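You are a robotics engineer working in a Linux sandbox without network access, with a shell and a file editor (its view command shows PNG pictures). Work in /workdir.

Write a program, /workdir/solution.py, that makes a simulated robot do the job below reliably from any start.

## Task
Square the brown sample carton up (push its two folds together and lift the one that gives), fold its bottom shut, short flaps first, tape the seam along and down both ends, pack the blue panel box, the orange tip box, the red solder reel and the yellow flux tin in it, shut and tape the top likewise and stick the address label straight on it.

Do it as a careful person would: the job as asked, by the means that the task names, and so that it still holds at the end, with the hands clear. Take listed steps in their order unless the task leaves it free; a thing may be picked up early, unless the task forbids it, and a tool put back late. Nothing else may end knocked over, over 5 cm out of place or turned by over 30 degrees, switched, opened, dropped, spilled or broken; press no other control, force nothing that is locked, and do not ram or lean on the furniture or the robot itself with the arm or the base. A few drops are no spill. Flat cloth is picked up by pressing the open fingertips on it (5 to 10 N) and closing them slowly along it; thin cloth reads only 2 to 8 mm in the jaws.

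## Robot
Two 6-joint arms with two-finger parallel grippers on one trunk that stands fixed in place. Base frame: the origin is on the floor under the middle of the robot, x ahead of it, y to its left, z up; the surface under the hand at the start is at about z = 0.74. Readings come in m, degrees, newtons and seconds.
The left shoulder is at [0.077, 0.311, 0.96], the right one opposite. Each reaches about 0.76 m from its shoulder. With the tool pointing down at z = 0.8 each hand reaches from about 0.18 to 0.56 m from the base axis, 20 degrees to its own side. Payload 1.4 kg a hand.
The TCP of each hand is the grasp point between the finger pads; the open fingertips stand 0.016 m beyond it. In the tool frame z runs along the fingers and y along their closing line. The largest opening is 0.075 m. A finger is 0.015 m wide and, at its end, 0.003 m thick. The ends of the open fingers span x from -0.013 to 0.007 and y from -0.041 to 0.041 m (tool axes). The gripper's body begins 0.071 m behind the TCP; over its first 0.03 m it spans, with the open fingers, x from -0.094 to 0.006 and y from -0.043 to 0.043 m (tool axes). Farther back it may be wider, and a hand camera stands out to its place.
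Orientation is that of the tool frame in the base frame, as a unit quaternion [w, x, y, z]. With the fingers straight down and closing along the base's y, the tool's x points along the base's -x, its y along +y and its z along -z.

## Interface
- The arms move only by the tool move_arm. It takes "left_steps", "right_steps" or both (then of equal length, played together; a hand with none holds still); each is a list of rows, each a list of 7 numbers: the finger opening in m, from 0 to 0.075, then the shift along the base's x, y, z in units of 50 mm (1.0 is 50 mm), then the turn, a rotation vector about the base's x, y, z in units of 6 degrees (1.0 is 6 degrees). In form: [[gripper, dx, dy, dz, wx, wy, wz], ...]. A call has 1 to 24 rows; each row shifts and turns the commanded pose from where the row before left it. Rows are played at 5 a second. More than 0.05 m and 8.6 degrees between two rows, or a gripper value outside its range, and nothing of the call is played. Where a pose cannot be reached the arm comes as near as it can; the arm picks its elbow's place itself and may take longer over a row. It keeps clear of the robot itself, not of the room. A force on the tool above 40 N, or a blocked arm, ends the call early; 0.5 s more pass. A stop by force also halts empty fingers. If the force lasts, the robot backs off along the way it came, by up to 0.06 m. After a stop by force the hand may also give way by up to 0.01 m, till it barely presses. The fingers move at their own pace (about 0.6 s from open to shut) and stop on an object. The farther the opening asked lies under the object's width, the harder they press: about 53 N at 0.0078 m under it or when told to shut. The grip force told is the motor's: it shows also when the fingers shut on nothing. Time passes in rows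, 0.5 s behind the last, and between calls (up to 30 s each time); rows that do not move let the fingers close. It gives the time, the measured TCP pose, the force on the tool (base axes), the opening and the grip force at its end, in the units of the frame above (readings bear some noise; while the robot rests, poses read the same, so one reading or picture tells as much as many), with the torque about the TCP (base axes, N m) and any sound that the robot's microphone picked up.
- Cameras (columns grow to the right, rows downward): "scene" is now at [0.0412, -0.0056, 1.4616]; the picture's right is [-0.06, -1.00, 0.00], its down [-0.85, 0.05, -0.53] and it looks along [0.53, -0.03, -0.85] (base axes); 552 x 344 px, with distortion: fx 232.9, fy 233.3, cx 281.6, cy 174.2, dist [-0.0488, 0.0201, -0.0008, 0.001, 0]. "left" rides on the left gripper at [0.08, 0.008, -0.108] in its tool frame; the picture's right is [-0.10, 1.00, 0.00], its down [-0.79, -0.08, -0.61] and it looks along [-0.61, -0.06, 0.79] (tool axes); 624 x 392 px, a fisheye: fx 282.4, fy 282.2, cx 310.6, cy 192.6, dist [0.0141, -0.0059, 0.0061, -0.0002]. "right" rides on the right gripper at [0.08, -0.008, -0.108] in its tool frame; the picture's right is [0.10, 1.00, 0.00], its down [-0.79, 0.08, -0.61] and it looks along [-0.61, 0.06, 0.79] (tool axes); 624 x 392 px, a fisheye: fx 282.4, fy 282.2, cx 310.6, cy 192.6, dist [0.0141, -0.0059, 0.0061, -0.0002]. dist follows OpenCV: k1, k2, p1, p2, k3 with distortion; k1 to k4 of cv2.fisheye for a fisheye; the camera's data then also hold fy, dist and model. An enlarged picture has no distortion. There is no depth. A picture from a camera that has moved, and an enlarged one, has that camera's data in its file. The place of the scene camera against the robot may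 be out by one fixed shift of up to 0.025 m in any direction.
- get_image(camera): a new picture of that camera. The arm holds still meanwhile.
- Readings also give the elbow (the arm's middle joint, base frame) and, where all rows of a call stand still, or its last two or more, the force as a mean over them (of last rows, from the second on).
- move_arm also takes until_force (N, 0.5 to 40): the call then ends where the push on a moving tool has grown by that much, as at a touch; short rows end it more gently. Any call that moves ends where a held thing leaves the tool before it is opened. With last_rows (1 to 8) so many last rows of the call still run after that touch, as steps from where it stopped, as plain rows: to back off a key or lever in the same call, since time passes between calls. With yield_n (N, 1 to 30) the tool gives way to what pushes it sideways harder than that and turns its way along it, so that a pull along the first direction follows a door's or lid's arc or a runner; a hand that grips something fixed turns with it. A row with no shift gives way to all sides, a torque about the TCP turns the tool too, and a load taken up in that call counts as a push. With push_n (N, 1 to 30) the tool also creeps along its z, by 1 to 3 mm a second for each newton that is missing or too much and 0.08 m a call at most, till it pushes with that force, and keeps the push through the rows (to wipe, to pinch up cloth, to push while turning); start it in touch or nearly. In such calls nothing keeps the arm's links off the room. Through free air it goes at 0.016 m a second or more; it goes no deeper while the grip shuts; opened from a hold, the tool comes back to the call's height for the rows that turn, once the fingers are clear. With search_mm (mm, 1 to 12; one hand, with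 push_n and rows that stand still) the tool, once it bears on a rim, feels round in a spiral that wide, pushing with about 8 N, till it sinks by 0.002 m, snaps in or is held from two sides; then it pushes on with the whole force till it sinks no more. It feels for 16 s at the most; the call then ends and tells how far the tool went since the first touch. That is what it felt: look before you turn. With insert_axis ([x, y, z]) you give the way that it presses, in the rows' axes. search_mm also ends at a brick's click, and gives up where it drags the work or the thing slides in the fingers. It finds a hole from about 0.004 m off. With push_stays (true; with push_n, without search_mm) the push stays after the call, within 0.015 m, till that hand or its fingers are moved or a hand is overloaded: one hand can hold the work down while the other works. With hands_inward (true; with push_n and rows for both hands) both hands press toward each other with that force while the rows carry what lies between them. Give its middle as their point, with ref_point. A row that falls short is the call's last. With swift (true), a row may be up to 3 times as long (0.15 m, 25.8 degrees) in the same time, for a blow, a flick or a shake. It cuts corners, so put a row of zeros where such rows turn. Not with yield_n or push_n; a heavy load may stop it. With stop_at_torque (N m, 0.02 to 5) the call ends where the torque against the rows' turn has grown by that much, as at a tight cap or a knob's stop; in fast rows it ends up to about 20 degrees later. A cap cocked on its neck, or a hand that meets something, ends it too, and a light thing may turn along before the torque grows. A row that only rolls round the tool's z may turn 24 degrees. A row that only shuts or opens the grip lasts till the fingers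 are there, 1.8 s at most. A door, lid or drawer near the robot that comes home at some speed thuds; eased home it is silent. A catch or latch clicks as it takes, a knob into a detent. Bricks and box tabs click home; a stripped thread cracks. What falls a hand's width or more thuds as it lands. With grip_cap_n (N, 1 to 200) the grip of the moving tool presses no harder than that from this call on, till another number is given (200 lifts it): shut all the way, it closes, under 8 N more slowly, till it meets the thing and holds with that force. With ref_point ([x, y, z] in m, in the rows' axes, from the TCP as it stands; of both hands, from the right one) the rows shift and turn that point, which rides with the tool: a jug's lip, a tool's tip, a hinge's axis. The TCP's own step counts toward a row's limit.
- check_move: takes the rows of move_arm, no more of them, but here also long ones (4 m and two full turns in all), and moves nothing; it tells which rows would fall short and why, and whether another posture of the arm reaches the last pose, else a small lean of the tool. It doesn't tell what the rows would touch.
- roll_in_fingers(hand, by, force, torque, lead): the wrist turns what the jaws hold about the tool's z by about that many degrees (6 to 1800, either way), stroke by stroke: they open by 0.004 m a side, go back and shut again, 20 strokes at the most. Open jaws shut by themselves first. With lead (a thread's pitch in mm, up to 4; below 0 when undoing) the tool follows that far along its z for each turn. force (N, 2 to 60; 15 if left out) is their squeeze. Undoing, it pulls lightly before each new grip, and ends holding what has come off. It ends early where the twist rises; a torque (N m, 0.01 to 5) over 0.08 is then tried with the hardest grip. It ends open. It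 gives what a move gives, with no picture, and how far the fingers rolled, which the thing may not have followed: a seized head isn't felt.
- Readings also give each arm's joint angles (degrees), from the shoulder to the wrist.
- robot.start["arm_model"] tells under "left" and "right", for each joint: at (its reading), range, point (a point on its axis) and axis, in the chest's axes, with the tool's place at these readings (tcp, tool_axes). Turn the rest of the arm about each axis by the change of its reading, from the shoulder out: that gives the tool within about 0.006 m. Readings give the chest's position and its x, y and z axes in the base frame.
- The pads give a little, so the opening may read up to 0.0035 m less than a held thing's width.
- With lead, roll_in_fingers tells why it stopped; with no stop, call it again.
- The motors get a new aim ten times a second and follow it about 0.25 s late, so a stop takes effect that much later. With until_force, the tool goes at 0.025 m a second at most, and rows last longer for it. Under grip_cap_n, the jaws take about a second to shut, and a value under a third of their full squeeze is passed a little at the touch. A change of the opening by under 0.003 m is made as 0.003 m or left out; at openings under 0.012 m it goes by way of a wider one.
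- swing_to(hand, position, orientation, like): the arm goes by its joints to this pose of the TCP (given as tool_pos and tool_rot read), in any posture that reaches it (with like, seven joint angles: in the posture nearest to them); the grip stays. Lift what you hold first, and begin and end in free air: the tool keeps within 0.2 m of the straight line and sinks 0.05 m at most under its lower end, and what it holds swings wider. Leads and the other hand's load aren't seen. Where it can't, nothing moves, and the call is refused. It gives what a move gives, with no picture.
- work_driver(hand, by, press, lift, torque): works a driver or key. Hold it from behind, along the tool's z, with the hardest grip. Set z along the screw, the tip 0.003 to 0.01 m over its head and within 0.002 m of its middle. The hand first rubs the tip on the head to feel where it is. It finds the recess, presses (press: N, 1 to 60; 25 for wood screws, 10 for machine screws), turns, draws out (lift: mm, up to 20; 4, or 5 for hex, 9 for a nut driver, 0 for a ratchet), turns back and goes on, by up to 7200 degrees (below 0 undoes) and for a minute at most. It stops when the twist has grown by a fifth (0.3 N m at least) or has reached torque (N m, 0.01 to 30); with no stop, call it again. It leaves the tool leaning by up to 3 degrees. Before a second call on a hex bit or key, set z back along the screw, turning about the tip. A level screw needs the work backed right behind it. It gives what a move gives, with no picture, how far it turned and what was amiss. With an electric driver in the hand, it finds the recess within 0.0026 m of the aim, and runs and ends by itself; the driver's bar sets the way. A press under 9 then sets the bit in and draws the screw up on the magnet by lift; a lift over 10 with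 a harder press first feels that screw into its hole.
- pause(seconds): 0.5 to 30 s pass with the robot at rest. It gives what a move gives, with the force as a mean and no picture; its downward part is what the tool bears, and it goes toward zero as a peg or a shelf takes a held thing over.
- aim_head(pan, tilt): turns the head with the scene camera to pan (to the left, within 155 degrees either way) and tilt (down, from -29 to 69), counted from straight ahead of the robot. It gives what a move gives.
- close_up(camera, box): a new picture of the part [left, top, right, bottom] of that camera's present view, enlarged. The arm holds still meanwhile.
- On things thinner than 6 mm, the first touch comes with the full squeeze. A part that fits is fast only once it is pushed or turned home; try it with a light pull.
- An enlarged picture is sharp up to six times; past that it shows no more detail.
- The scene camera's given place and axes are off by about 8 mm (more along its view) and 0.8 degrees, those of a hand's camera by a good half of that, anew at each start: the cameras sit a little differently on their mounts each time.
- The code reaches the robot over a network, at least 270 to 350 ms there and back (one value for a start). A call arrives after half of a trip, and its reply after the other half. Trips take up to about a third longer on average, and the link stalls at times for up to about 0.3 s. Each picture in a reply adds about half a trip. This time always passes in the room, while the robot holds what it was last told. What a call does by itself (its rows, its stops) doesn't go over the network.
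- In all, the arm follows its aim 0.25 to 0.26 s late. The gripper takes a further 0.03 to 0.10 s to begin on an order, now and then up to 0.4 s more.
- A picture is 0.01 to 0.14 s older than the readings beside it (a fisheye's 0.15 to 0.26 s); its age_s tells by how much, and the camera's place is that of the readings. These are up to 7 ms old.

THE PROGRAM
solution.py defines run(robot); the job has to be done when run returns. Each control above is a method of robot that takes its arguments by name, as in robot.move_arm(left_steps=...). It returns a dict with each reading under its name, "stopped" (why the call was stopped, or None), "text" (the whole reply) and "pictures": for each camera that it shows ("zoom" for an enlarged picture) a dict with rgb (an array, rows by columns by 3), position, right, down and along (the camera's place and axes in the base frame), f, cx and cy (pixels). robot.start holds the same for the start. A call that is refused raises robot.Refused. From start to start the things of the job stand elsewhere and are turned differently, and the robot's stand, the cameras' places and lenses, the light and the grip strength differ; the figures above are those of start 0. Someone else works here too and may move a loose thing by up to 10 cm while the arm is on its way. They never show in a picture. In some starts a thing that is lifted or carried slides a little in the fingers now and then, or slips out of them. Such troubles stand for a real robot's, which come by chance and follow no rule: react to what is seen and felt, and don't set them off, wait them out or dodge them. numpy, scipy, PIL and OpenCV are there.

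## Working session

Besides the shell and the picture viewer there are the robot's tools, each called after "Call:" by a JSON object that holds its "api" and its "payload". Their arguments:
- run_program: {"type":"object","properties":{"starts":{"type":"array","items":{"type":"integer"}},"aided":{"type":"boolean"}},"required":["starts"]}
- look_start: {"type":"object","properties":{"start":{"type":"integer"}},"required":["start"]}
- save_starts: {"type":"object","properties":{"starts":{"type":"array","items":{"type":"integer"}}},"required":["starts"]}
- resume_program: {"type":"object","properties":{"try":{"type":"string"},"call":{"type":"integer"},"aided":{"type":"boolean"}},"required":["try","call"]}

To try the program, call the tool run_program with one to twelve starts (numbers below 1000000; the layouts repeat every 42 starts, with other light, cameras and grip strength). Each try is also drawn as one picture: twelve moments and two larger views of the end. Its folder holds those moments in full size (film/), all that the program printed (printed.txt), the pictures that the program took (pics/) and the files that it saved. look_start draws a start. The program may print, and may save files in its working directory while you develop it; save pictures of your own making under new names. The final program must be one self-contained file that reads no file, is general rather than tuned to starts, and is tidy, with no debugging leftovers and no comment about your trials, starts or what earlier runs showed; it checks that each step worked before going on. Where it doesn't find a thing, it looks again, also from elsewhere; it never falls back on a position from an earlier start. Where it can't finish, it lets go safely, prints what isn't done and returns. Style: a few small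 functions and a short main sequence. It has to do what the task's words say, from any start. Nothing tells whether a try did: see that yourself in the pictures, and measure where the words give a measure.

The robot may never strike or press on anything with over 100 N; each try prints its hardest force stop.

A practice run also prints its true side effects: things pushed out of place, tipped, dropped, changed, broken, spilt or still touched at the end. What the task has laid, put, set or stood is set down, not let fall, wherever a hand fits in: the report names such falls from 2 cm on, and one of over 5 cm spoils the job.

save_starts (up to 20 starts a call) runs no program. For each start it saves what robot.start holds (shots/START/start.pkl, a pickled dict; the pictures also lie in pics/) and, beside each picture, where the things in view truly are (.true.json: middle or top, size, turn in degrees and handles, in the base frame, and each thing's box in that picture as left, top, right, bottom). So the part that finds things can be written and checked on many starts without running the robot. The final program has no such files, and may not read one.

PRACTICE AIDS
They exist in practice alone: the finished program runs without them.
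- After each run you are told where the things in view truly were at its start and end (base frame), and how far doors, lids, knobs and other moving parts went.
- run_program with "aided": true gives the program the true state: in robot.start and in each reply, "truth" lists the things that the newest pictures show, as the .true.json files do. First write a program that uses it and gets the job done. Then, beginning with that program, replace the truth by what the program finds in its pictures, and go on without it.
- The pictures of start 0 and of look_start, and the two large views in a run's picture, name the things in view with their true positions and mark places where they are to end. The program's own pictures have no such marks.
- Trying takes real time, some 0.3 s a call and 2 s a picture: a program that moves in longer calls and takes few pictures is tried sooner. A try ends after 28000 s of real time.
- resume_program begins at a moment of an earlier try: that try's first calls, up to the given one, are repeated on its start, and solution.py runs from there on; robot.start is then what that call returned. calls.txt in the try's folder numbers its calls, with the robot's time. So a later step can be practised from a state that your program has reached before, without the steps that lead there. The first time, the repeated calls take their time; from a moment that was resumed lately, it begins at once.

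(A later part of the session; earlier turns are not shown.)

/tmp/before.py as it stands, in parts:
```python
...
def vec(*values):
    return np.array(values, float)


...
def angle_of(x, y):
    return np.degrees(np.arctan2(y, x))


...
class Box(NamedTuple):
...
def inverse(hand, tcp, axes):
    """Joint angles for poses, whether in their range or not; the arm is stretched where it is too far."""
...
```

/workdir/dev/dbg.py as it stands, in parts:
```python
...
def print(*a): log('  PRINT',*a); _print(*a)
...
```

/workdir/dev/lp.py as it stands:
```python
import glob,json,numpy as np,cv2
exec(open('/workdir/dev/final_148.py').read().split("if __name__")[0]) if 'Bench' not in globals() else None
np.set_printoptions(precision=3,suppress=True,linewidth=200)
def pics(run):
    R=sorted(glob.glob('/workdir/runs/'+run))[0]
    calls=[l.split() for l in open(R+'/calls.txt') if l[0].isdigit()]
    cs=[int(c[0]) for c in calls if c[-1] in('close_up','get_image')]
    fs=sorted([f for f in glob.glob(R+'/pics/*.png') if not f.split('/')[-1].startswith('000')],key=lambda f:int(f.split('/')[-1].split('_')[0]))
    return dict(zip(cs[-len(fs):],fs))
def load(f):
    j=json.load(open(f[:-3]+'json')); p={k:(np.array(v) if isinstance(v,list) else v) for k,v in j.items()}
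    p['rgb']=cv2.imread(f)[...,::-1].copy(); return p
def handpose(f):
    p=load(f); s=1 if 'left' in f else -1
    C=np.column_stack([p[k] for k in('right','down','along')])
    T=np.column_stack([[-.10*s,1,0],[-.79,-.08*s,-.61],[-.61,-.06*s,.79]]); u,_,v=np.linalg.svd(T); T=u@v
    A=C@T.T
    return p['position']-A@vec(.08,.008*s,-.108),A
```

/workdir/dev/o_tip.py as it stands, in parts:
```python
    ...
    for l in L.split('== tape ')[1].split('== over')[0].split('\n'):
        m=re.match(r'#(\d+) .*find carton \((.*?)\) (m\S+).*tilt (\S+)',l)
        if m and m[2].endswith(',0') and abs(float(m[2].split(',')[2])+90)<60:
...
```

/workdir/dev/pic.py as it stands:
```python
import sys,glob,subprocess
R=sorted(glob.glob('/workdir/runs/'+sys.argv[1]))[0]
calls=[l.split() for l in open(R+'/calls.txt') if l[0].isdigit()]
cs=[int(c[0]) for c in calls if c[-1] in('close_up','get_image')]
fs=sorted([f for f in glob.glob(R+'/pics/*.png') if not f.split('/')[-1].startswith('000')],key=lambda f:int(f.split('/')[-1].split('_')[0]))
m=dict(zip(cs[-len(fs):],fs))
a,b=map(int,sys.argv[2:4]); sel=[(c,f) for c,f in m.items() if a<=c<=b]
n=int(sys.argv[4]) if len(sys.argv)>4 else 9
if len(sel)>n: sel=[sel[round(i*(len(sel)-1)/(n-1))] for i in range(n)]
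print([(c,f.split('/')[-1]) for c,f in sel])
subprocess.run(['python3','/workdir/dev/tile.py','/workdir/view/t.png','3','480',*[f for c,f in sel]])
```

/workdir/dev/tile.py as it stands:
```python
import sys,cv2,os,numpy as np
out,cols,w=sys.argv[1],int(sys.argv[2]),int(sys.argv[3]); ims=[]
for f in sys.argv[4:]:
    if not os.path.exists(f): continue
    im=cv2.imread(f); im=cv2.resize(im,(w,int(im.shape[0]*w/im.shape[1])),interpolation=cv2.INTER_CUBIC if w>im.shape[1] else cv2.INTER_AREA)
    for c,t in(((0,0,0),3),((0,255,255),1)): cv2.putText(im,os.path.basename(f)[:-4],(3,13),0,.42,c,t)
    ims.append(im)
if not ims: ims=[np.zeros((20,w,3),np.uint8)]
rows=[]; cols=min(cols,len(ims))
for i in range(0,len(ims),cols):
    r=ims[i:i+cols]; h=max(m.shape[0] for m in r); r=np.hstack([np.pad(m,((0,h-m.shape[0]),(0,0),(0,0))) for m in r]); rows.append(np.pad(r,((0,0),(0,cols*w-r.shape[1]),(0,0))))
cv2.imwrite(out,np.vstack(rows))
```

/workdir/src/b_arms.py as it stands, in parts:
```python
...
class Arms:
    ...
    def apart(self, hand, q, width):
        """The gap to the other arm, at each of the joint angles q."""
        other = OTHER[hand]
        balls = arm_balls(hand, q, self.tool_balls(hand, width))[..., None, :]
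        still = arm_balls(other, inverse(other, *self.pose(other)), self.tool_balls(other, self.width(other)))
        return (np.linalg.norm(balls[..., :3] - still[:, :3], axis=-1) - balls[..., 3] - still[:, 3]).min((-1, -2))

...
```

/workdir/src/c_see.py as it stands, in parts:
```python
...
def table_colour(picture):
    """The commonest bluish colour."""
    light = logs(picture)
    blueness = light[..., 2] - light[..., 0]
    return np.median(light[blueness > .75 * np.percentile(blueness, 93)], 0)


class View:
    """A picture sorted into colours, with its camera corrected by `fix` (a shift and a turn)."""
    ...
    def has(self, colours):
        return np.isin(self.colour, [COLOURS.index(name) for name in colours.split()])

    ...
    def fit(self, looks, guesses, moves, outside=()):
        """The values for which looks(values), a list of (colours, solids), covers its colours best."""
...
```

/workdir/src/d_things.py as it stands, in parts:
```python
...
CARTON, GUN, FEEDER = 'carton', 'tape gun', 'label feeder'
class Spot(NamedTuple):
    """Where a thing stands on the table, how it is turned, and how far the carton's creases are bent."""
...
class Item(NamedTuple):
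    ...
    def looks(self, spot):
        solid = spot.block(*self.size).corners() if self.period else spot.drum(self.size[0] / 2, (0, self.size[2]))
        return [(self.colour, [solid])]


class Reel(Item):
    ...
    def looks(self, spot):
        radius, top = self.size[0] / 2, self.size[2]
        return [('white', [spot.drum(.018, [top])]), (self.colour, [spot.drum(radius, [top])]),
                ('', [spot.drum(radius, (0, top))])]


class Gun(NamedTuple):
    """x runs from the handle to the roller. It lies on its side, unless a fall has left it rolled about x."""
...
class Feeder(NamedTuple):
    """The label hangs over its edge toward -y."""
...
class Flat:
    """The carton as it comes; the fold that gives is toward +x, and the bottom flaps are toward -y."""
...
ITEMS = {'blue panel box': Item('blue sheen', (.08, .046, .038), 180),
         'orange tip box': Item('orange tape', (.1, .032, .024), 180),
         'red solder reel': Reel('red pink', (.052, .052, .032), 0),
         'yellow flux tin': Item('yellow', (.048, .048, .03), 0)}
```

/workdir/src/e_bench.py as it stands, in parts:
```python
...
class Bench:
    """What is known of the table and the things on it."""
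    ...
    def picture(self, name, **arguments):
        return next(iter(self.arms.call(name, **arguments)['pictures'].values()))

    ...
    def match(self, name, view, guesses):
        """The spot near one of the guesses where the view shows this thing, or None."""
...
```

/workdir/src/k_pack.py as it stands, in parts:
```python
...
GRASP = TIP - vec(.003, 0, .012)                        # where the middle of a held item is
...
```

View /workdir/view/t1.png

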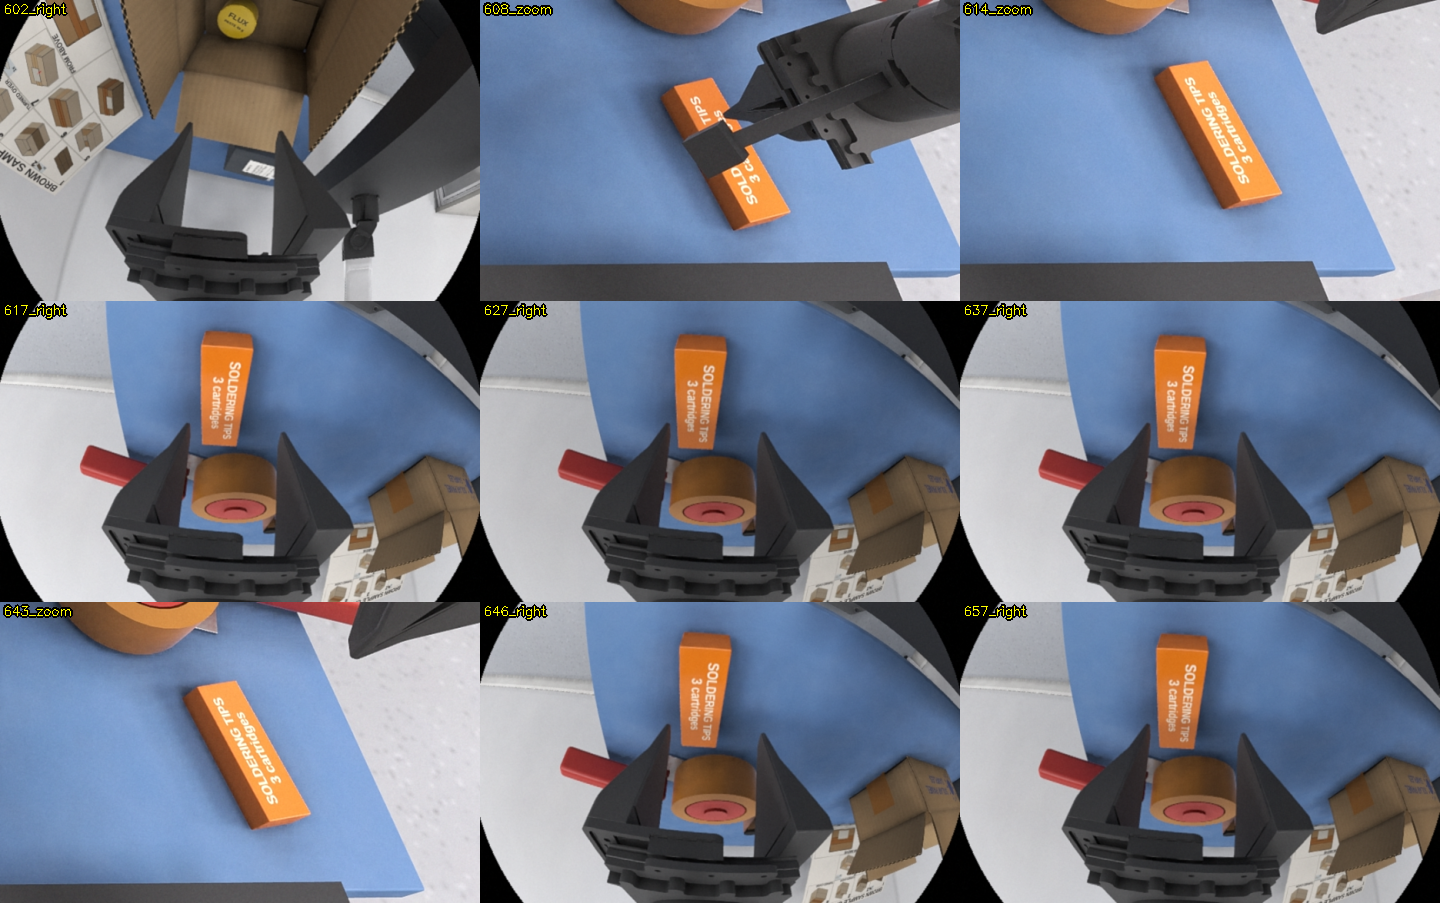

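View /workdir/view/t2.png

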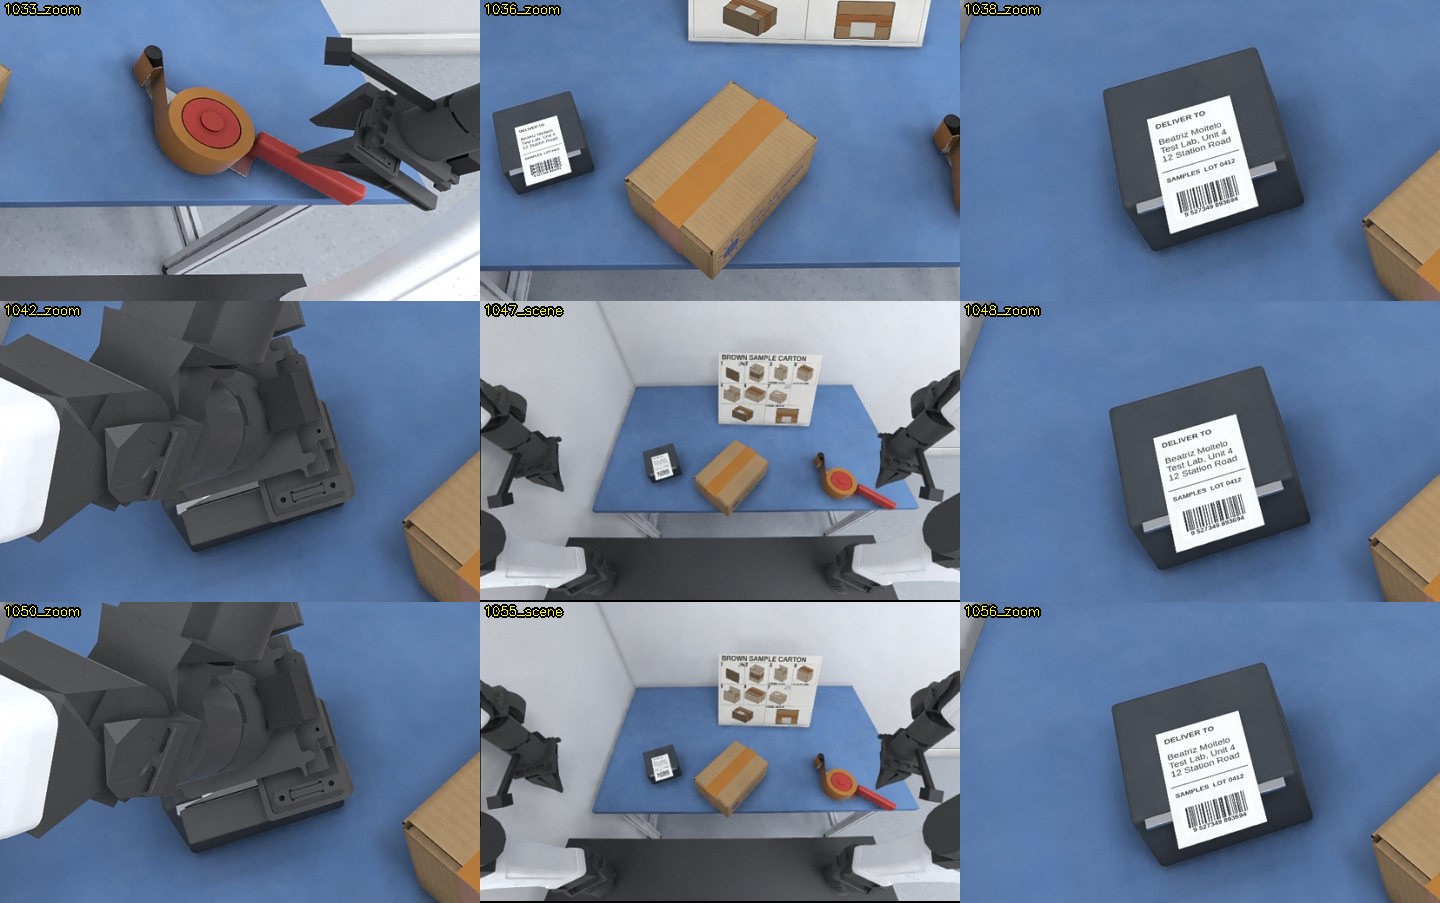

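View /workdir/view/t3.png

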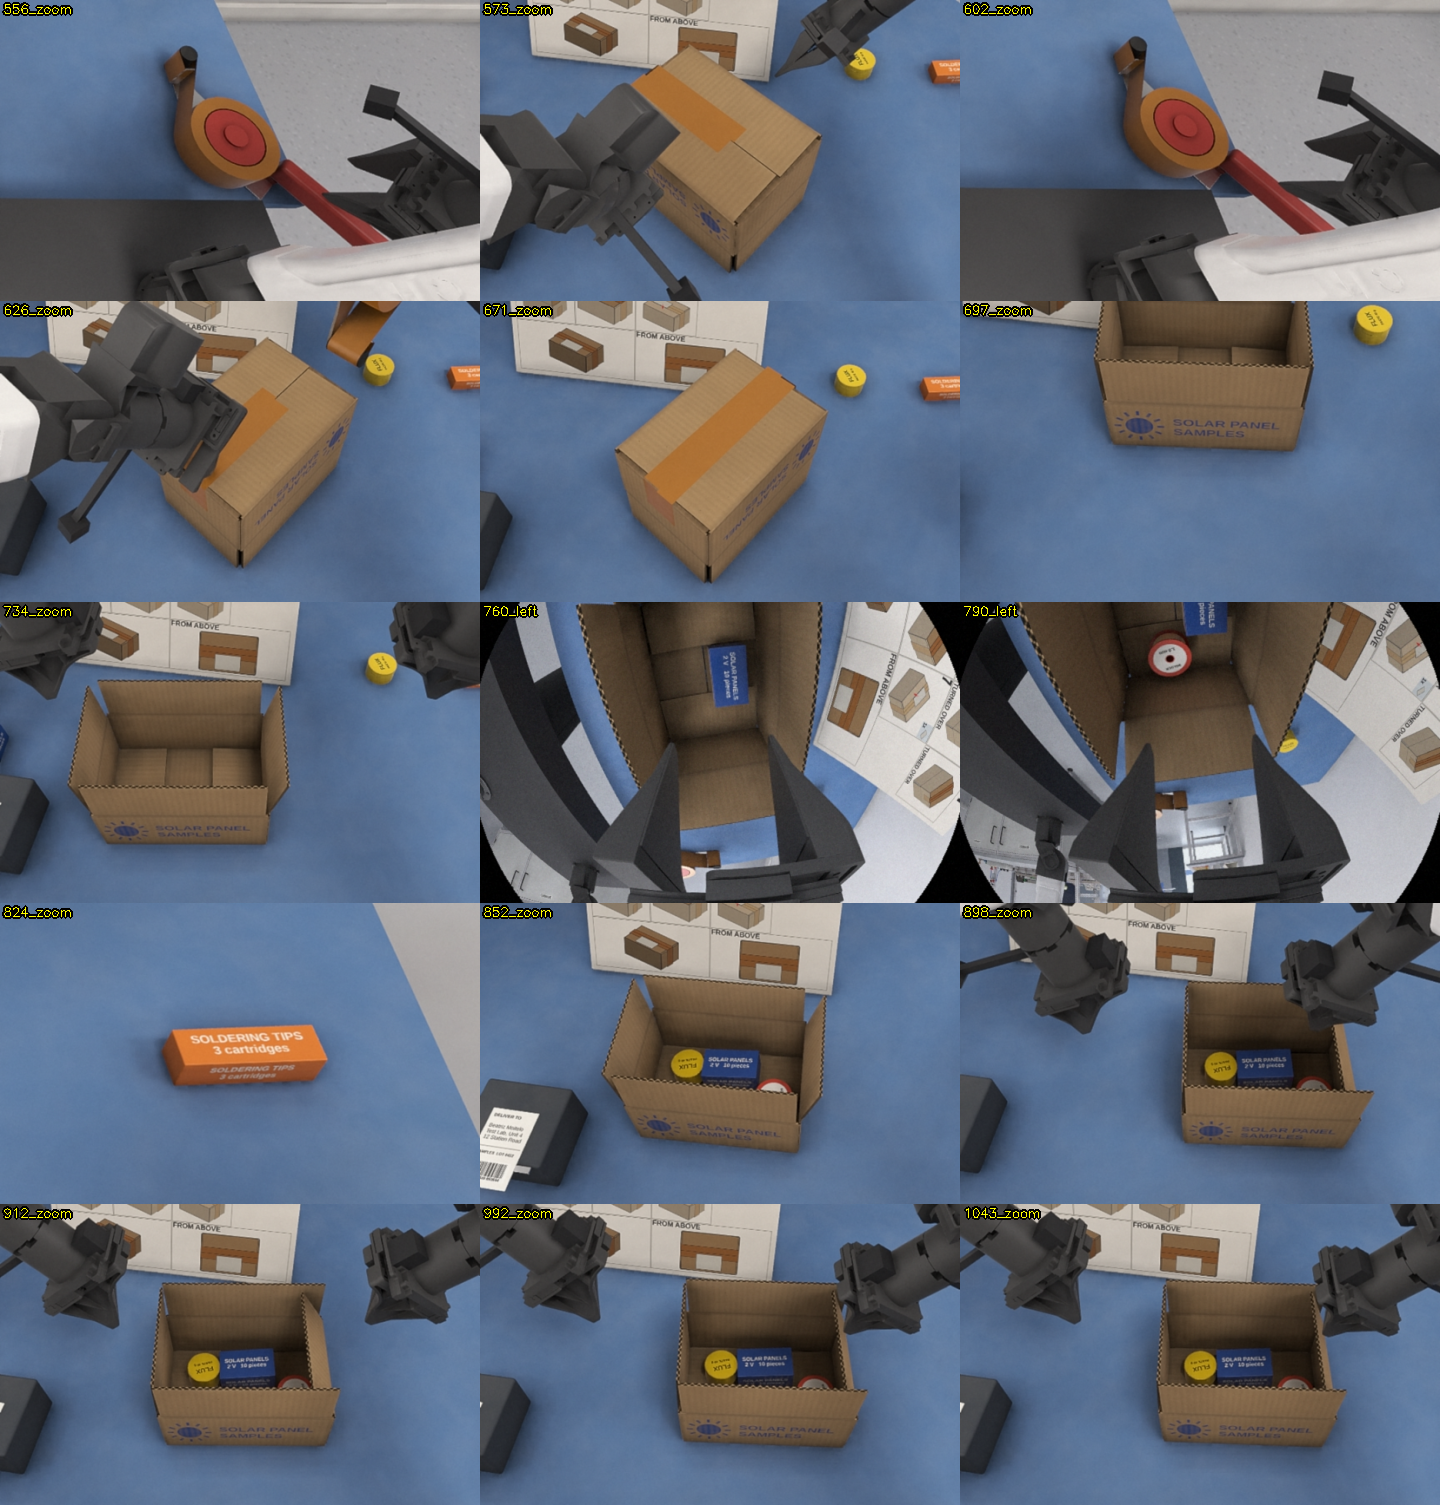

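```bash
cd /workdir && python3 - <<'EOF'
exec(open('/workdir/dev/lp.py').read())
import pickle
s=pickle.load(open(glob.glob('/workdir/shots/*/start.pkl')[0],'rb')); print(s['arm_model']['left']['range'])
def mkbench(run):
    P=pics(run); cs=sorted(P); b=Bench.__new__(Bench)
    b.tables={cam:table_colour(load(P[c])) for cam,c in zip(('scene','left','right'),cs[:3])}
    b.fix=np.zeros(6); b.kinds={GUN: Gun(), CARTON: Flat(), FEEDER: Feeder(), **ITEMS}; b.spots={}; b.drawings=[]
    b.furniture=[Box(vec(.5, 0, .64), vec(.5, 1, .1)), Box(vec(1.5, 0, .9), vec(.25, .35, .15)),Box(vec(.5, 1.75, 1), vec(1, .2, 1))]
    return b,P
b,P=mkbench('148_start107'); n='blue panel box'; g=Spot(.686,-.088,115)
for c,f in P.items():
    if c<40: continue
    if 'zoom' in f:
        b.detail=v=View(load(f),b.tables['scene']); s=b.match(n,v,[g,g._replace(y=g.y+.04),g._replace(yaw=g.yaw-30)])
        if s: g=s
        print(c,'zoom',s and np.round(s,3),end=' | ')
    elif 'scene' not in f: print('\n',c,f[-8:],handpose(f)[0])
b,P=mkbench('148_start108'); n='orange tip box'; g=Spot(.273,-.476,9)
b.spots[GUN]=Spot(.406,-.469,73)
for c in (564,574,584):
    v=View(load(P[c]),b.tables['right']); s=b.match(n,v,[g]); print('\n',c,s and np.round(s,3),s and s.apart(g))
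    moves=np.array([(.002,0,0,0),(0,.002,0,0),(0,0,2,0)])
    hid=[solid for _,solids in b.kinds[GUN].looks(b.spots[GUN]) for solid in solids]
    print(v.fit(lambda x:ITEMS[n].looks(Spot(*x)),[g],moves,hid))
EOF
python3 dev/pic.py 148_start107 45 316 12
```

```text
[[-148.0, 173.0], [-88.0, 118.0], [0.0, 0.0], [2.0, 175.0], [-88.0, 88.0], [2.0, 178.0], [-118.0, 118.0]]
48 zoom None | 53 zoom [  0.713  -0.078 116.875   0.   ] | 55 zoom [  0.713  -0.078 116.875   0.   ] | 64 zoom [  0.686  -0.06  115.625   0.   ] | 66 zoom [  0.686  -0.06  115.      0.   ] | 75 zoom [  0.702  -0.047 101.25    0.   ] | 77 zoom [  0.702  -0.047 101.875   0.   ] | 80 zoom [  0.702  -0.047 101.875   0.   ] | 89 zoom [  0.674  -0.032 100.625   0.   ] | 
 94 left.png [ 0.602 -0.02   0.781]
107 zoom [ 0.7   -0.051 80.     0.   ] | 110 zoom [ 0.7  -0.05 80.    0.  ] | 118 zoom [ 0.672 -0.034 80.     0.   ] | 121 zoom [ 0.672 -0.034 80.     0.   ] | 129 zoom [ 0.676  0.007 80.625  0.   ] | 132 zoom [ 0.675  0.007 80.     0.   ] | 140 zoom [ 0.689  0.038 80.     0.   ] | 
 145 left.png [0.588 0.052 0.768]
157 zoom [ 0.689  0.039 80.     0.   ] | 160 zoom [ 0.689  0.038 79.375  0.   ] | 169 zoom [ 0.694  0.037 81.875  0.   ] | 172 zoom [ 0.694  0.038 81.875  0.   ] | 180 zoom [ 0.703  0.033 84.375  0.   ] | 183 zoom [ 0.703  0.033 85.     0.   ] | 191 zoom [ 0.68   0.081 80.     0.   ] | 
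 196 left.png [0.611 0.095 0.783]
209 zoom [ 0.733  0.06  62.5    0.   ] | 212 zoom [ 0.733  0.06  62.5    0.   ] | 220 zoom [ 0.733  0.06  62.5    0.   ] | 223 zoom [ 0.733  0.06  62.5    0.   ] | 231 zoom [ 0.733  0.06  62.5    0.   ] | 234 zoom [ 0.732  0.06  63.125  0.   ] | 242 zoom [ 0.733  0.06  62.5    0.   ] | 
 248 left.png [0.599 0.098 0.762]
261 zoom [ 0.733  0.06  62.5    0.   ] | 264 zoom [ 0.733  0.06  63.125  0.   ] | 272 zoom [ 0.733  0.06  62.5    0.   ] | 275 zoom [ 0.733  0.06  63.125  0.   ] | 283 zoom [ 0.733  0.06  62.5    0.   ] | 286 zoom [ 0.733  0.061 62.5    0.   ] | 294 zoom [ 0.733  0.061 62.5    0.   ] | 
 299 left.png [0.618 0.074 0.794]

 564 [ 0.272 -0.486  7.     0.   ] 0.01350315070123906
[ 0.273 -0.486  7.     0.   ]

 574 [ 0.272 -0.486  7.     0.   ] 0.01350315070123906
[ 0.273 -0.486  7.     0.   ]

 584 [ 0.272 -0.486  7.5    0.   ] 0.012630486075241896
[ 0.273 -0.486  7.5    0.   ]
[(48, '058_zoom.png'), (66, '083_zoom.png'), (80, '101_zoom.png'), (107, '133_zoom.png'), (129, '159_zoom.png'), (157, '191_zoom.png'), (180, '216_zoom.png'), (209, '248_zoom.png'), (231, '272_zoom.png'), (248, '291_left.png'), (275, '320_zoom.png'), (299, '345_left.png')]
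```

View /workdir/view/t.png

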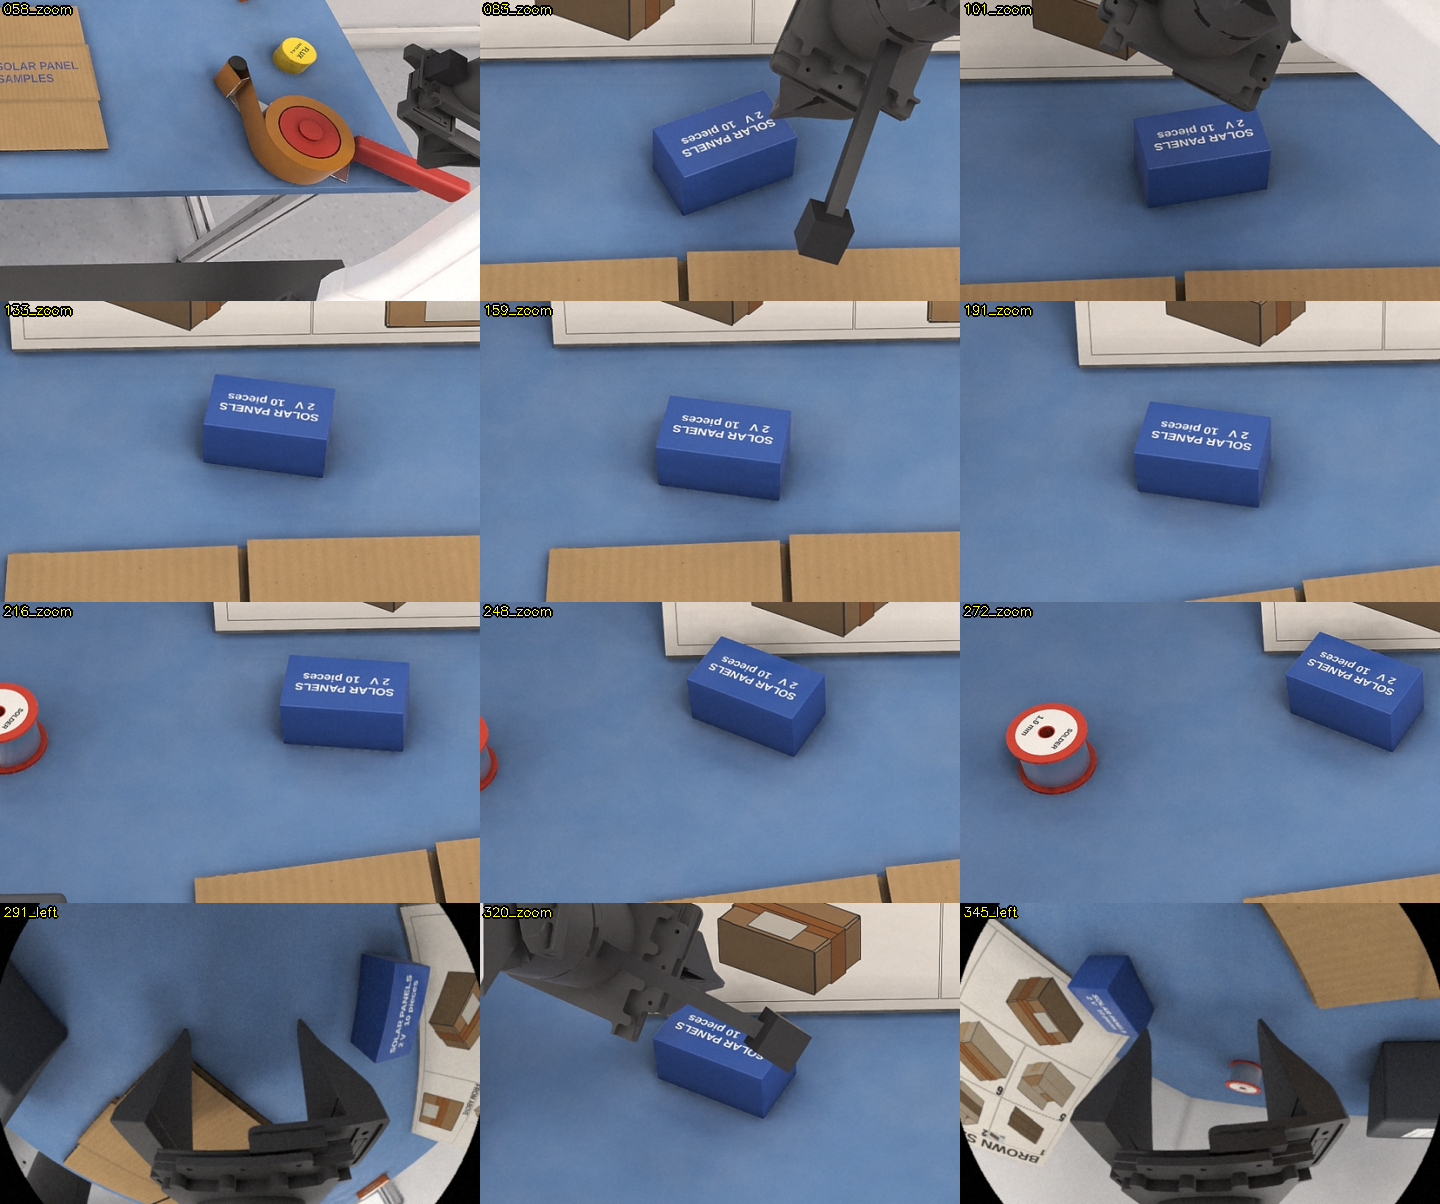

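```bash
cd /workdir && cat >> dev/lp.py <<'EOF'
def mkbench(run):
    P=pics(run); cs=sorted(P); b=Bench.__new__(Bench)
    b.tables={cam:table_colour(load(P[c])) for cam,c in zip(('scene','left','right'),cs[:3])}
    b.fix=np.zeros(6); b.kinds={GUN: Gun(), CARTON: Flat(), FEEDER: Feeder(), **ITEMS}; b.spots={}; b.drawings=[]
    b.furniture=[Box(vec(.5, 0, .64), vec(.5, 1, .1)), Box(vec(1.5, 0, .9), vec(.25, .35, .15)),Box(vec(.5, 1.75, 1), vec(1, .2, 1))]
    return b,P
EOF
python3 - <<'EOF'
exec(open('/workdir/dev/lp.py').read())
b,P=mkbench('148_start108'); n='orange tip box'
print([(c,f.split('/')[-1]) for c,f in list(P.items())[:4]])
b.spots[GUN]=Spot(.406,-.469,73)
for c in (564,574,584):
    t,A=handpose(P[c]); p=t+A@GRASP-.022*(Z-A[:,2]); print(c,p,A[:,2],angle_of(*A[:2,1])-90,inverse('right',t,A))
    v=View(load(P[c]),b.tables['right'])
    for dx in (-.015,0,.015):
      for dy in (0,.01):
        g=Spot(p[0]+dx,p[1]+dy,9); s=b.match(n,v,[g]); print('   ',np.round(g,3),s and np.round(s,3),s and round(s.apart(g),3))
im=v.picture['rgb'][...,::-1].copy(); im[v.has('orange tape')]=(0,255,0); cv2.imwrite('view/t.png',im)
EOF
```

```text
[(4, '005_scene.png'), (5, '006_left.png'), (6, '007_right.png'), (7, '008_scene.png')]
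564 [ 0.274 -0.471  0.759] [ 0.263  0.042 -0.964] 8.698830921153828 [-40.583  10.116 135.812  23.911  78.304 -48.228]
    [ 0.259 -0.471  9.     0.   ] [ 0.335 -0.471 16.5    0.   ] 0.089
    [ 0.259 -0.461  9.     0.   ] [ 0.331 -0.47  18.     0.   ] 0.089
    [ 0.274 -0.471  9.     0.   ] [ 0.272 -0.485  8.     0.   ] 0.016
    [ 0.274 -0.461  9.     0.   ] [ 0.341 -0.469 17.5    0.   ] 0.082
    [ 0.289 -0.471  9.     0.   ] [ 0.337 -0.471 15.     0.   ] 0.059
    [ 0.289 -0.461  9.     0.   ] [ 0.357 -0.461 25.     0.   ] 0.096
574 [ 0.272 -0.468  0.757] [ 0.254  0.043 -0.966] 8.252855043704699 [-40.191  10.261 136.238  23.73   78.625 -47.419]
    [ 0.257 -0.468  9.     0.   ] [ 0.323 -0.475 13.     0.   ] 0.073
    [ 0.257 -0.458  9.     0.   ] [ 0.332 -0.472 16.     0.   ] 0.089
    [ 0.272 -0.468  9.     0.   ] [ 0.342 -0.468 20.     0.   ] 0.089
    [ 0.272 -0.458  9.     0.   ] [ 0.346 -0.466 22.     0.   ] 0.097
    [ 0.287 -0.468  9.     0.   ] [ 0.344 -0.468 19.     0.   ] 0.074
    [ 0.287 -0.458  9.     0.   ] [ 0.362 -0.458 29.     0.   ] 0.11
584 [ 0.271 -0.468  0.758] [ 0.255  0.043 -0.966] 8.176873255172296 [-40.387   9.988 136.321  23.929  78.585 -47.536]
    [ 0.256 -0.468  9.     0.   ] [ 0.304 -0.48   9.     0.   ] 0.05
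    [ 0.256 -0.458  9.     0.   ] [ 0.304 -0.48   9.     0.   ] 0.053
    [ 0.271 -0.468  9.     0.   ] [ 0.342 -0.468 19.     0.   ] 0.089
    [ 0.271 -0.458  9.     0.   ] [ 0.345 -0.466 22.     0.   ] 0.097
    [ 0.286 -0.468  9.     0.   ] [ 0.346 -0.468 18.     0.   ] 0.076
    [ 0.286 -0.458  9.     0.   ] [ 0.36  -0.458 30.     0.   ] 0.111
```

```bash
cd /workdir && ls runs/148_start104/film runs/148_start103/film; python3 - <<'EOF'
exec(open('/workdir/dev/lp.py').read())
import subprocess
for run,a,b in (('148_start104',490,548),('148_start103',640,690)):
    P=pics(run); print([(c,f.split('/')[-1]) for c,f in P.items() if a<c<b])
im=cv2.imread(glob.glob('/workdir/runs/148_start104/film/10_*')[0]); h,w=im.shape[:2]; print(h,w)
cv2.imwrite('/workdir/view/a.png',cv2.resize(im[int(.2*h):int(.8*h),int(.3*w):int(.8*w)],None,fx=3,fy=3,interpolation=cv2.INTER_CUBIC))
EOF
awk '$1>495 && $1<548 {printf "%s:%s:%s ", $1,$2,substr($4,1,2)}' runs/148_start104/calls.txt; echo; awk '$1>640 && $1<690 {printf "%s:%s:%s ", $1,$2,substr($4,1,2)}' runs/148_start103/calls.txt; echo; sed -n '/== over/,/== pack/p' runs/147_start62/log.txt | head -12; for r in runs/14[57]_*; do echo -n "$(basename $r): "; sed -n '/== over/,/== pack/p' $r/log.txt | grep "find carton" | sed -n '2,3p' | sed 's/.*find carton//; s/m0.*tilt//' | tr '\n' ' ' | cut -c1-190; echo; done
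```

```text
runs/148_start103/film:
00_0s.png
01_40s.png
02_91s.png
03_162s.png
04_293s.png
05_458s.png
06_627s.png
07_818s.png
08_1010s.png
09_1245s.png
10_1532s.png
11_1843s.png

runs/148_start104/film:
00_0s.png
01_26s.png
02_64s.png
03_114s.png
04_169s.png
05_264s.png
06_366s.png
07_535s.png
08_705s.png
09_875s.png
10_1025s.png
11_1192s.png
[(491, '542_zoom.png'), (496, '547_zoom.png'), (507, '559_zoom.png'), (510, '562_zoom.png'), (517, '569_zoom.png'), (522, '574_zoom.png'), (543, '596_zoom.png'), (546, '599_zoom.png')]
[(642, '697_zoom.png'), (643, '698_zoom.png'), (646, '701_zoom.png'), (654, '709_zoom.png'), (658, '713_zoom.png'), (678, '734_zoom.png'), (681, '737_zoom.png'), (684, '740_left.png')]
400 640
496:951.7:cl 497:953.9:mo 498:955.0:mo 499:958.2:mo 500:959.5:pa 501:965.1:mo 502:970.7:mo 503:971.7:mo 504:972.7:mo 505:973.7:mo 506:975.5:mo 507:975.8:cl 508:982.5:mo 509:986.1:mo 510:986.4:cl 511:988.3:mo 512:989.4:mo 513:992.6:mo 514:993.6:mo 515:994.6:mo 516:997.8:mo 517:998.1:cl 518:1004.4:mo 519:1006.6:mo 520:1012.3:mo 521:1013.5:mo 522:1013.8:cl 523:1015.9:mo 524:1016.9:mo 525:1018.3:mo 526:1019.3:mo 527:1020.5:mo 528:1021.5:mo 529:1022.7:mo 530:1023.9:mo 531:1025.1:mo 532:1026.1:mo 533:1027.3:mo 534:1028.3:mo 535:1029.3:mo 536:1030.3:mo 537:1031.3:mo 538:1032.3:mo 539:1033.6:mo 540:1034.5:mo 541:1055.3:pa 542:1058.3:mo 543:1058.6:cl 544:1063.2:mo 545:1068.2:mo 546:1068.5:cl 547:1071.4:mo 
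641:1204.4:mo 642:1204.7:cl 643:1205.3:cl 644:1209.5:mo 645:1212.9:mo 646:1213.2:cl 647:1215.1:mo 648:1216.3:mo 649:1217.5:mo 650:1223.1:mo 651:1224.1:mo 652:1225.2:mo 653:1228.4:mo 654:1228.7:cl 655:1235.3:mo 656:1241.0:mo 657:1242.4:mo 658:1242.8:cl 659:1244.9:mo 660:1246.4:mo 661:1247.4:mo 662:1248.7:mo 663:1249.7:mo 664:1250.9:mo 665:1251.9:mo 666:1253.2:mo 667:1254.2:mo 668:1255.2:mo 669:1256.4:mo 670:1257.5:mo 671:1258.6:mo 672:1259.6:mo 673:1260.7:mo 674:1261.9:mo 675:1262.9:mo 676:1283.8:pa 677:1286.8:mo 678:1287.3:cl 679:1292.0:mo 680:1295.9:mo 681:1296.2:cl 682:1298.7:mo 683:1300.9:mo 684:1301.2:ge 685:1302.5:mo 686:1304.1:mo 687:1306.7:mo 688:1308.5:pa 689:1310.6:mo 
== over  call 506  t=986
#510 t=998 find carton (0.381,-0.022,-94,3) m0.02 err 0,2,0 tilt 90 btf=0 bw=91 ftf=0 lbf=90 ltf=0 lw=89 rbf=93 rtf=0 rw=89
#517 t=1010 find carton (0.395,-0.019,-91,3) m0.02 err 0,3,0 tilt 90 btf=0 bw=91 ftf=0 lbf=89 ltf=0 lw=88 rbf=93 rtf=0 rw=88
#521 t=1023 find carton (0.396,-0.019,-91,4) m0.01 err 1,3,0 tilt 90 btf=0 bw=91 ftf=0 lbf=89 ltf=0 lw=88 rbf=93 rtf=0 rw=88
#540 t=1067 find carton (0.404,-0.090,-98,-10) m0.03 err -1,8,0 tilt 90 btf=0 bw=91 ftf=0 lbf=89 ltf=-8 lw=88 rtf=-16 rw=88
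#543 t=1076 find box (0.554,0.306,-169,0) m0.11 err 0,0,1
   hand sees blue [1 6] -4
#555 t=1100 find carton (0.406,-0.091,-99,-10) m0.02 err 1,7,0 tilt 90 bbf=89 btf=0 bw=91 fbf=90 ftf=0 ltf=-8 lw=88 rtf=-16 rw=88
   in carton blue True [ 9 23 26] yaw 3 tilt 0
#574 t=1132 find reel (0.452,0.498,-90,0) m0.01 err 1,-2,0
   hand sees red [-2  6] 0
#587 t=1158 find carton (0.408,-0.097,-98,-5) m0.01 err 2,3,0 tilt 90 bbf=89 btf=0 bw=91 fbf=90 ftf=0 lbf=89 ltf=-8 lw=88 rtf=-16
145_start20:  (0.395,-0.020,-91,4)  90 btf=0 bw=92 ftf=0 lbf=90 ltf=0 lw=87 rbf=92 rtf=0 rw=87  (0.397,-0.021,-92,4)  90 btf=0 bw=92 ftf=0 lbf=90 ltf=0 lw=87 rbf=92 rtf=0 rw=87 

145_start21:  (0.376,-0.028,-92,-39)  90 btf=0 ftf=0 lbf=89 ltf=-43 lw=87 rbf=89 rtf=-43 rw=87  (0.377,-0.029,-92,-38)  90 bbf=89 btf=0 bw=92 fbf=90 ftf=0 ltf=-43 lw=87 rtf=-43 rw=87 

145_start22:  (0.398,0.015,-87,-10)  90 btf=0 bw=92 ftf=0 ltf=-16 lw=87 rbf=89 rtf=-8 rw=87  (0.398,0.015,-87,-10)  90 bbf=89 btf=0 bw=92 fbf=89 ftf=0 ltf=-16 lw=87 rtf=-8 rw=87 

145_start23:  (0.379,-0.026,-88,-39)  90 btf=0 ftf=0 lbf=89 ltf=-44 lw=87 rbf=89 rtf=-43 rw=87  (0.381,-0.027,-89,-38)  90 btf=0 bw=92 fbf=89 ftf=0 lbf=89 ltf=-44 lw=87 rtf=-43 rw=87 

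145_start24:  (0.373,-0.033,-90,-38)  90 btf=0 ftf=0 lbf=89 ltf=-43 lw=87 rbf=89 rtf=-41 rw=87  (0.374,-0.033,-90,-38)  90 btf=0 bw=92 fbf=89 ftf=0 lbf=89 ltf=-43 lw=87 rtf=-41 rw=87 

145_start25: 
145_start26:  (0.377,-0.056,-92,-42)  90 btf=0 ftf=0 lbf=89 ltf=-44 lw=90 rtf=-45 rw=90  (0.377,-0.056,-92,-42)  90 bbf=90 btf=0 bw=90 fbf=90 ftf=0 ltf=-44 lw=90 rtf=-45 rw=90 

145_start27:  (0.384,-0.031,-87,-40)  90 btf=0 ftf=0 lbf=89 ltf=-45 lw=91 rbf=93 rtf=-44 rw=91  (0.385,-0.031,-88,-40)  90 bbf=90 btf=0 bw=89 fbf=90 ftf=0 ltf=-45 lw=91 rtf=-44 rw=91 

145_start28:  (0.388,-0.011,-91,-40)  90 btf=0 ftf=1 lbf=89 ltf=-43 lw=87 rbf=92 rtf=-45 rw=87  (0.391,-0.012,-91,-39)  90 bbf=90 btf=0 bw=92 fbf=90 ftf=1 ltf=-43 lw=87 rtf=-45 rw=87 

145_start29:  (0.395,-0.022,-90,3)  90 btf=0 ftf=0 lbf=89 ltf=0 lw=87 rbf=89 rtf=0 rw=87  (0.396,-0.023,-90,3)  90 btf=0 bw=92 ftf=0 lbf=89 ltf=0 lw=87 rbf=89 rtf=0 rw=87 

145_start30:  (0.384,-0.025,-89,-41)  90 btf=0 ftf=0 lbf=89 ltf=-43 lw=87 rbf=89 rtf=-42 rw=87  (0.384,-0.025,-89,-42)  90 bbf=89 btf=0 bw=92 fbf=89 ftf=0 ltf=-43 lw=87 rtf=-42 rw=87 

145_start31:  (0.333,0.002,-89,-44)  90 btf=0 ftf=0 lbf=95 ltf=-41 lw=90 rbf=89 rtf=-44 rw=90  (0.333,0.002,-88,-44)  90 bbf=89 btf=0 bw=89 ftf=0 lbf=95 ltf=-41 lw=90 rtf=-44 rw=90 

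147_start32:  (0.382,-0.016,-94,-44)  90 btf=0 ftf=0 lbf=89 ltf=-44 lw=88 rbf=89 rtf=-44 rw=88  (0.382,-0.016,-94,-42)  90 bbf=90 btf=0 bw=91 fbf=90 ftf=0 ltf=-44 lw=88 rtf=-44 rw=88 

147_start33:  (0.380,-0.006,-90,-41)  90 btf=0 ftf=0 ltf=-43 lw=89 rbf=89 rtf=-43 rw=89  (0.381,-0.006,-90,-42)  90 bbf=90 btf=0 bw=90 fbf=90 ftf=0 ltf=-43 lw=89 rtf=-43 rw=89 

147_start34:  (0.375,-0.030,-91,-37)  90 btf=0 ftf=0 lbf=89 ltf=-43 lw=87 rbf=90 rtf=-42 rw=87  (0.379,-0.031,-91,-36)  90 bbf=89 btf=0 bw=92 fbf=90 ftf=0 lbf=89 ltf=-43 lw=87 rtf=-42 rw=87 

147_start35:  (0.383,-0.081,-86,-17)  91 btf=0 bw=92 ftf=0 lbf=89 ltf=-13 lw=87 rtf=-25 rw=87  (0.383,-0.082,-86,-17)  91 bbf=89 btf=0 bw=92 fbf=89 ftf=0 ltf=-13 lw=87 rtf=-25 rw=87 

147_start36:  (0.388,-0.022,-90,2)  89 btf=0 bw=92 lbf=89 ltf=0 lw=87 rbf=95 rtf=0 rw=87  (0.391,-0.022,-90,2)  89 btf=0 bw=92 ftf=0 lbf=89 ltf=0 lw=87 rbf=95 rtf=0 rw=87 

147_start37:  (0.335,0.003,-94,-43)  88 btf=0 ftf=0 lbf=89 ltf=-42 lw=88 rbf=89 rtf=-43 rw=88  (0.335,0.002,-94,-42)  88 btf=0 bw=91 fbf=89 ftf=0 lbf=89 ltf=-42 lw=88 rtf=-43 rw=88 

147_start38:  (0.390,-0.034,-90,-44)  90 btf=0 ftf=0 lbf=89 ltf=-43 lw=87 rbf=89 rtf=-42 rw=87  (0.390,-0.035,-91,-42)  90 bbf=89 btf=0 bw=92 ftf=0 lbf=89 ltf=-43 lw=87 rbf=89 rtf=-42 rw=87 

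147_start39:  (0.383,-0.025,-91,-41)  90 btf=0 ftf=0 lbf=89 ltf=-44 lw=87 rbf=89 rtf=-42 rw=87  (0.383,-0.025,-91,-40)  90 btf=0 bw=92 fbf=89 ftf=0 lbf=89 ltf=-44 lw=87 rtf=-42 rw=87 

147_start40:  (0.388,-0.020,-90,4)  89 btf=0 bw=92 ftf=0 lbf=89 ltf=0 lw=87 rbf=89 rtf=0 rw=87  (0.392,-0.022,-91,4)  89 btf=0 bw=92 ftf=0 lbf=89 ltf=0 lw=87 rbf=89 rtf=0 rw=87 

147_start41:  (0.391,-0.020,-90,2)  89 bw=89 fbf=89 ftf=0 lbf=89 ltf=0 lw=90 rbf=89 rtf=0 rw=90  (0.390,-0.020,-90,2)  89 btf=0 bw=89 ftf=0 lbf=89 ltf=0 lw=90 rbf=89 rtf=0 rw=90 

147_start62:  (0.395,-0.019,-91,3)  90 btf=0 bw=91 ftf=0 lbf=89 ltf=0 lw=88 rbf=93 rtf=0 rw=88  (0.396,-0.019,-91,4)  90 btf=0 bw=91 ftf=0 lbf=89 ltf=0 lw=88 rbf=93 rtf=0 rw=88 

147_start67:  (0.385,-0.036,-88,-46)  90 btf=0 ftf=0 lbf=92 ltf=-46 lw=92 rbf=89 rtf=-44 rw=92  (0.385,-0.037,-88,-46)  90 bbf=90 btf=0 bw=87 fbf=90 ftf=0 ltf=-46 lw=92 rtf=-44 rw=92 
```

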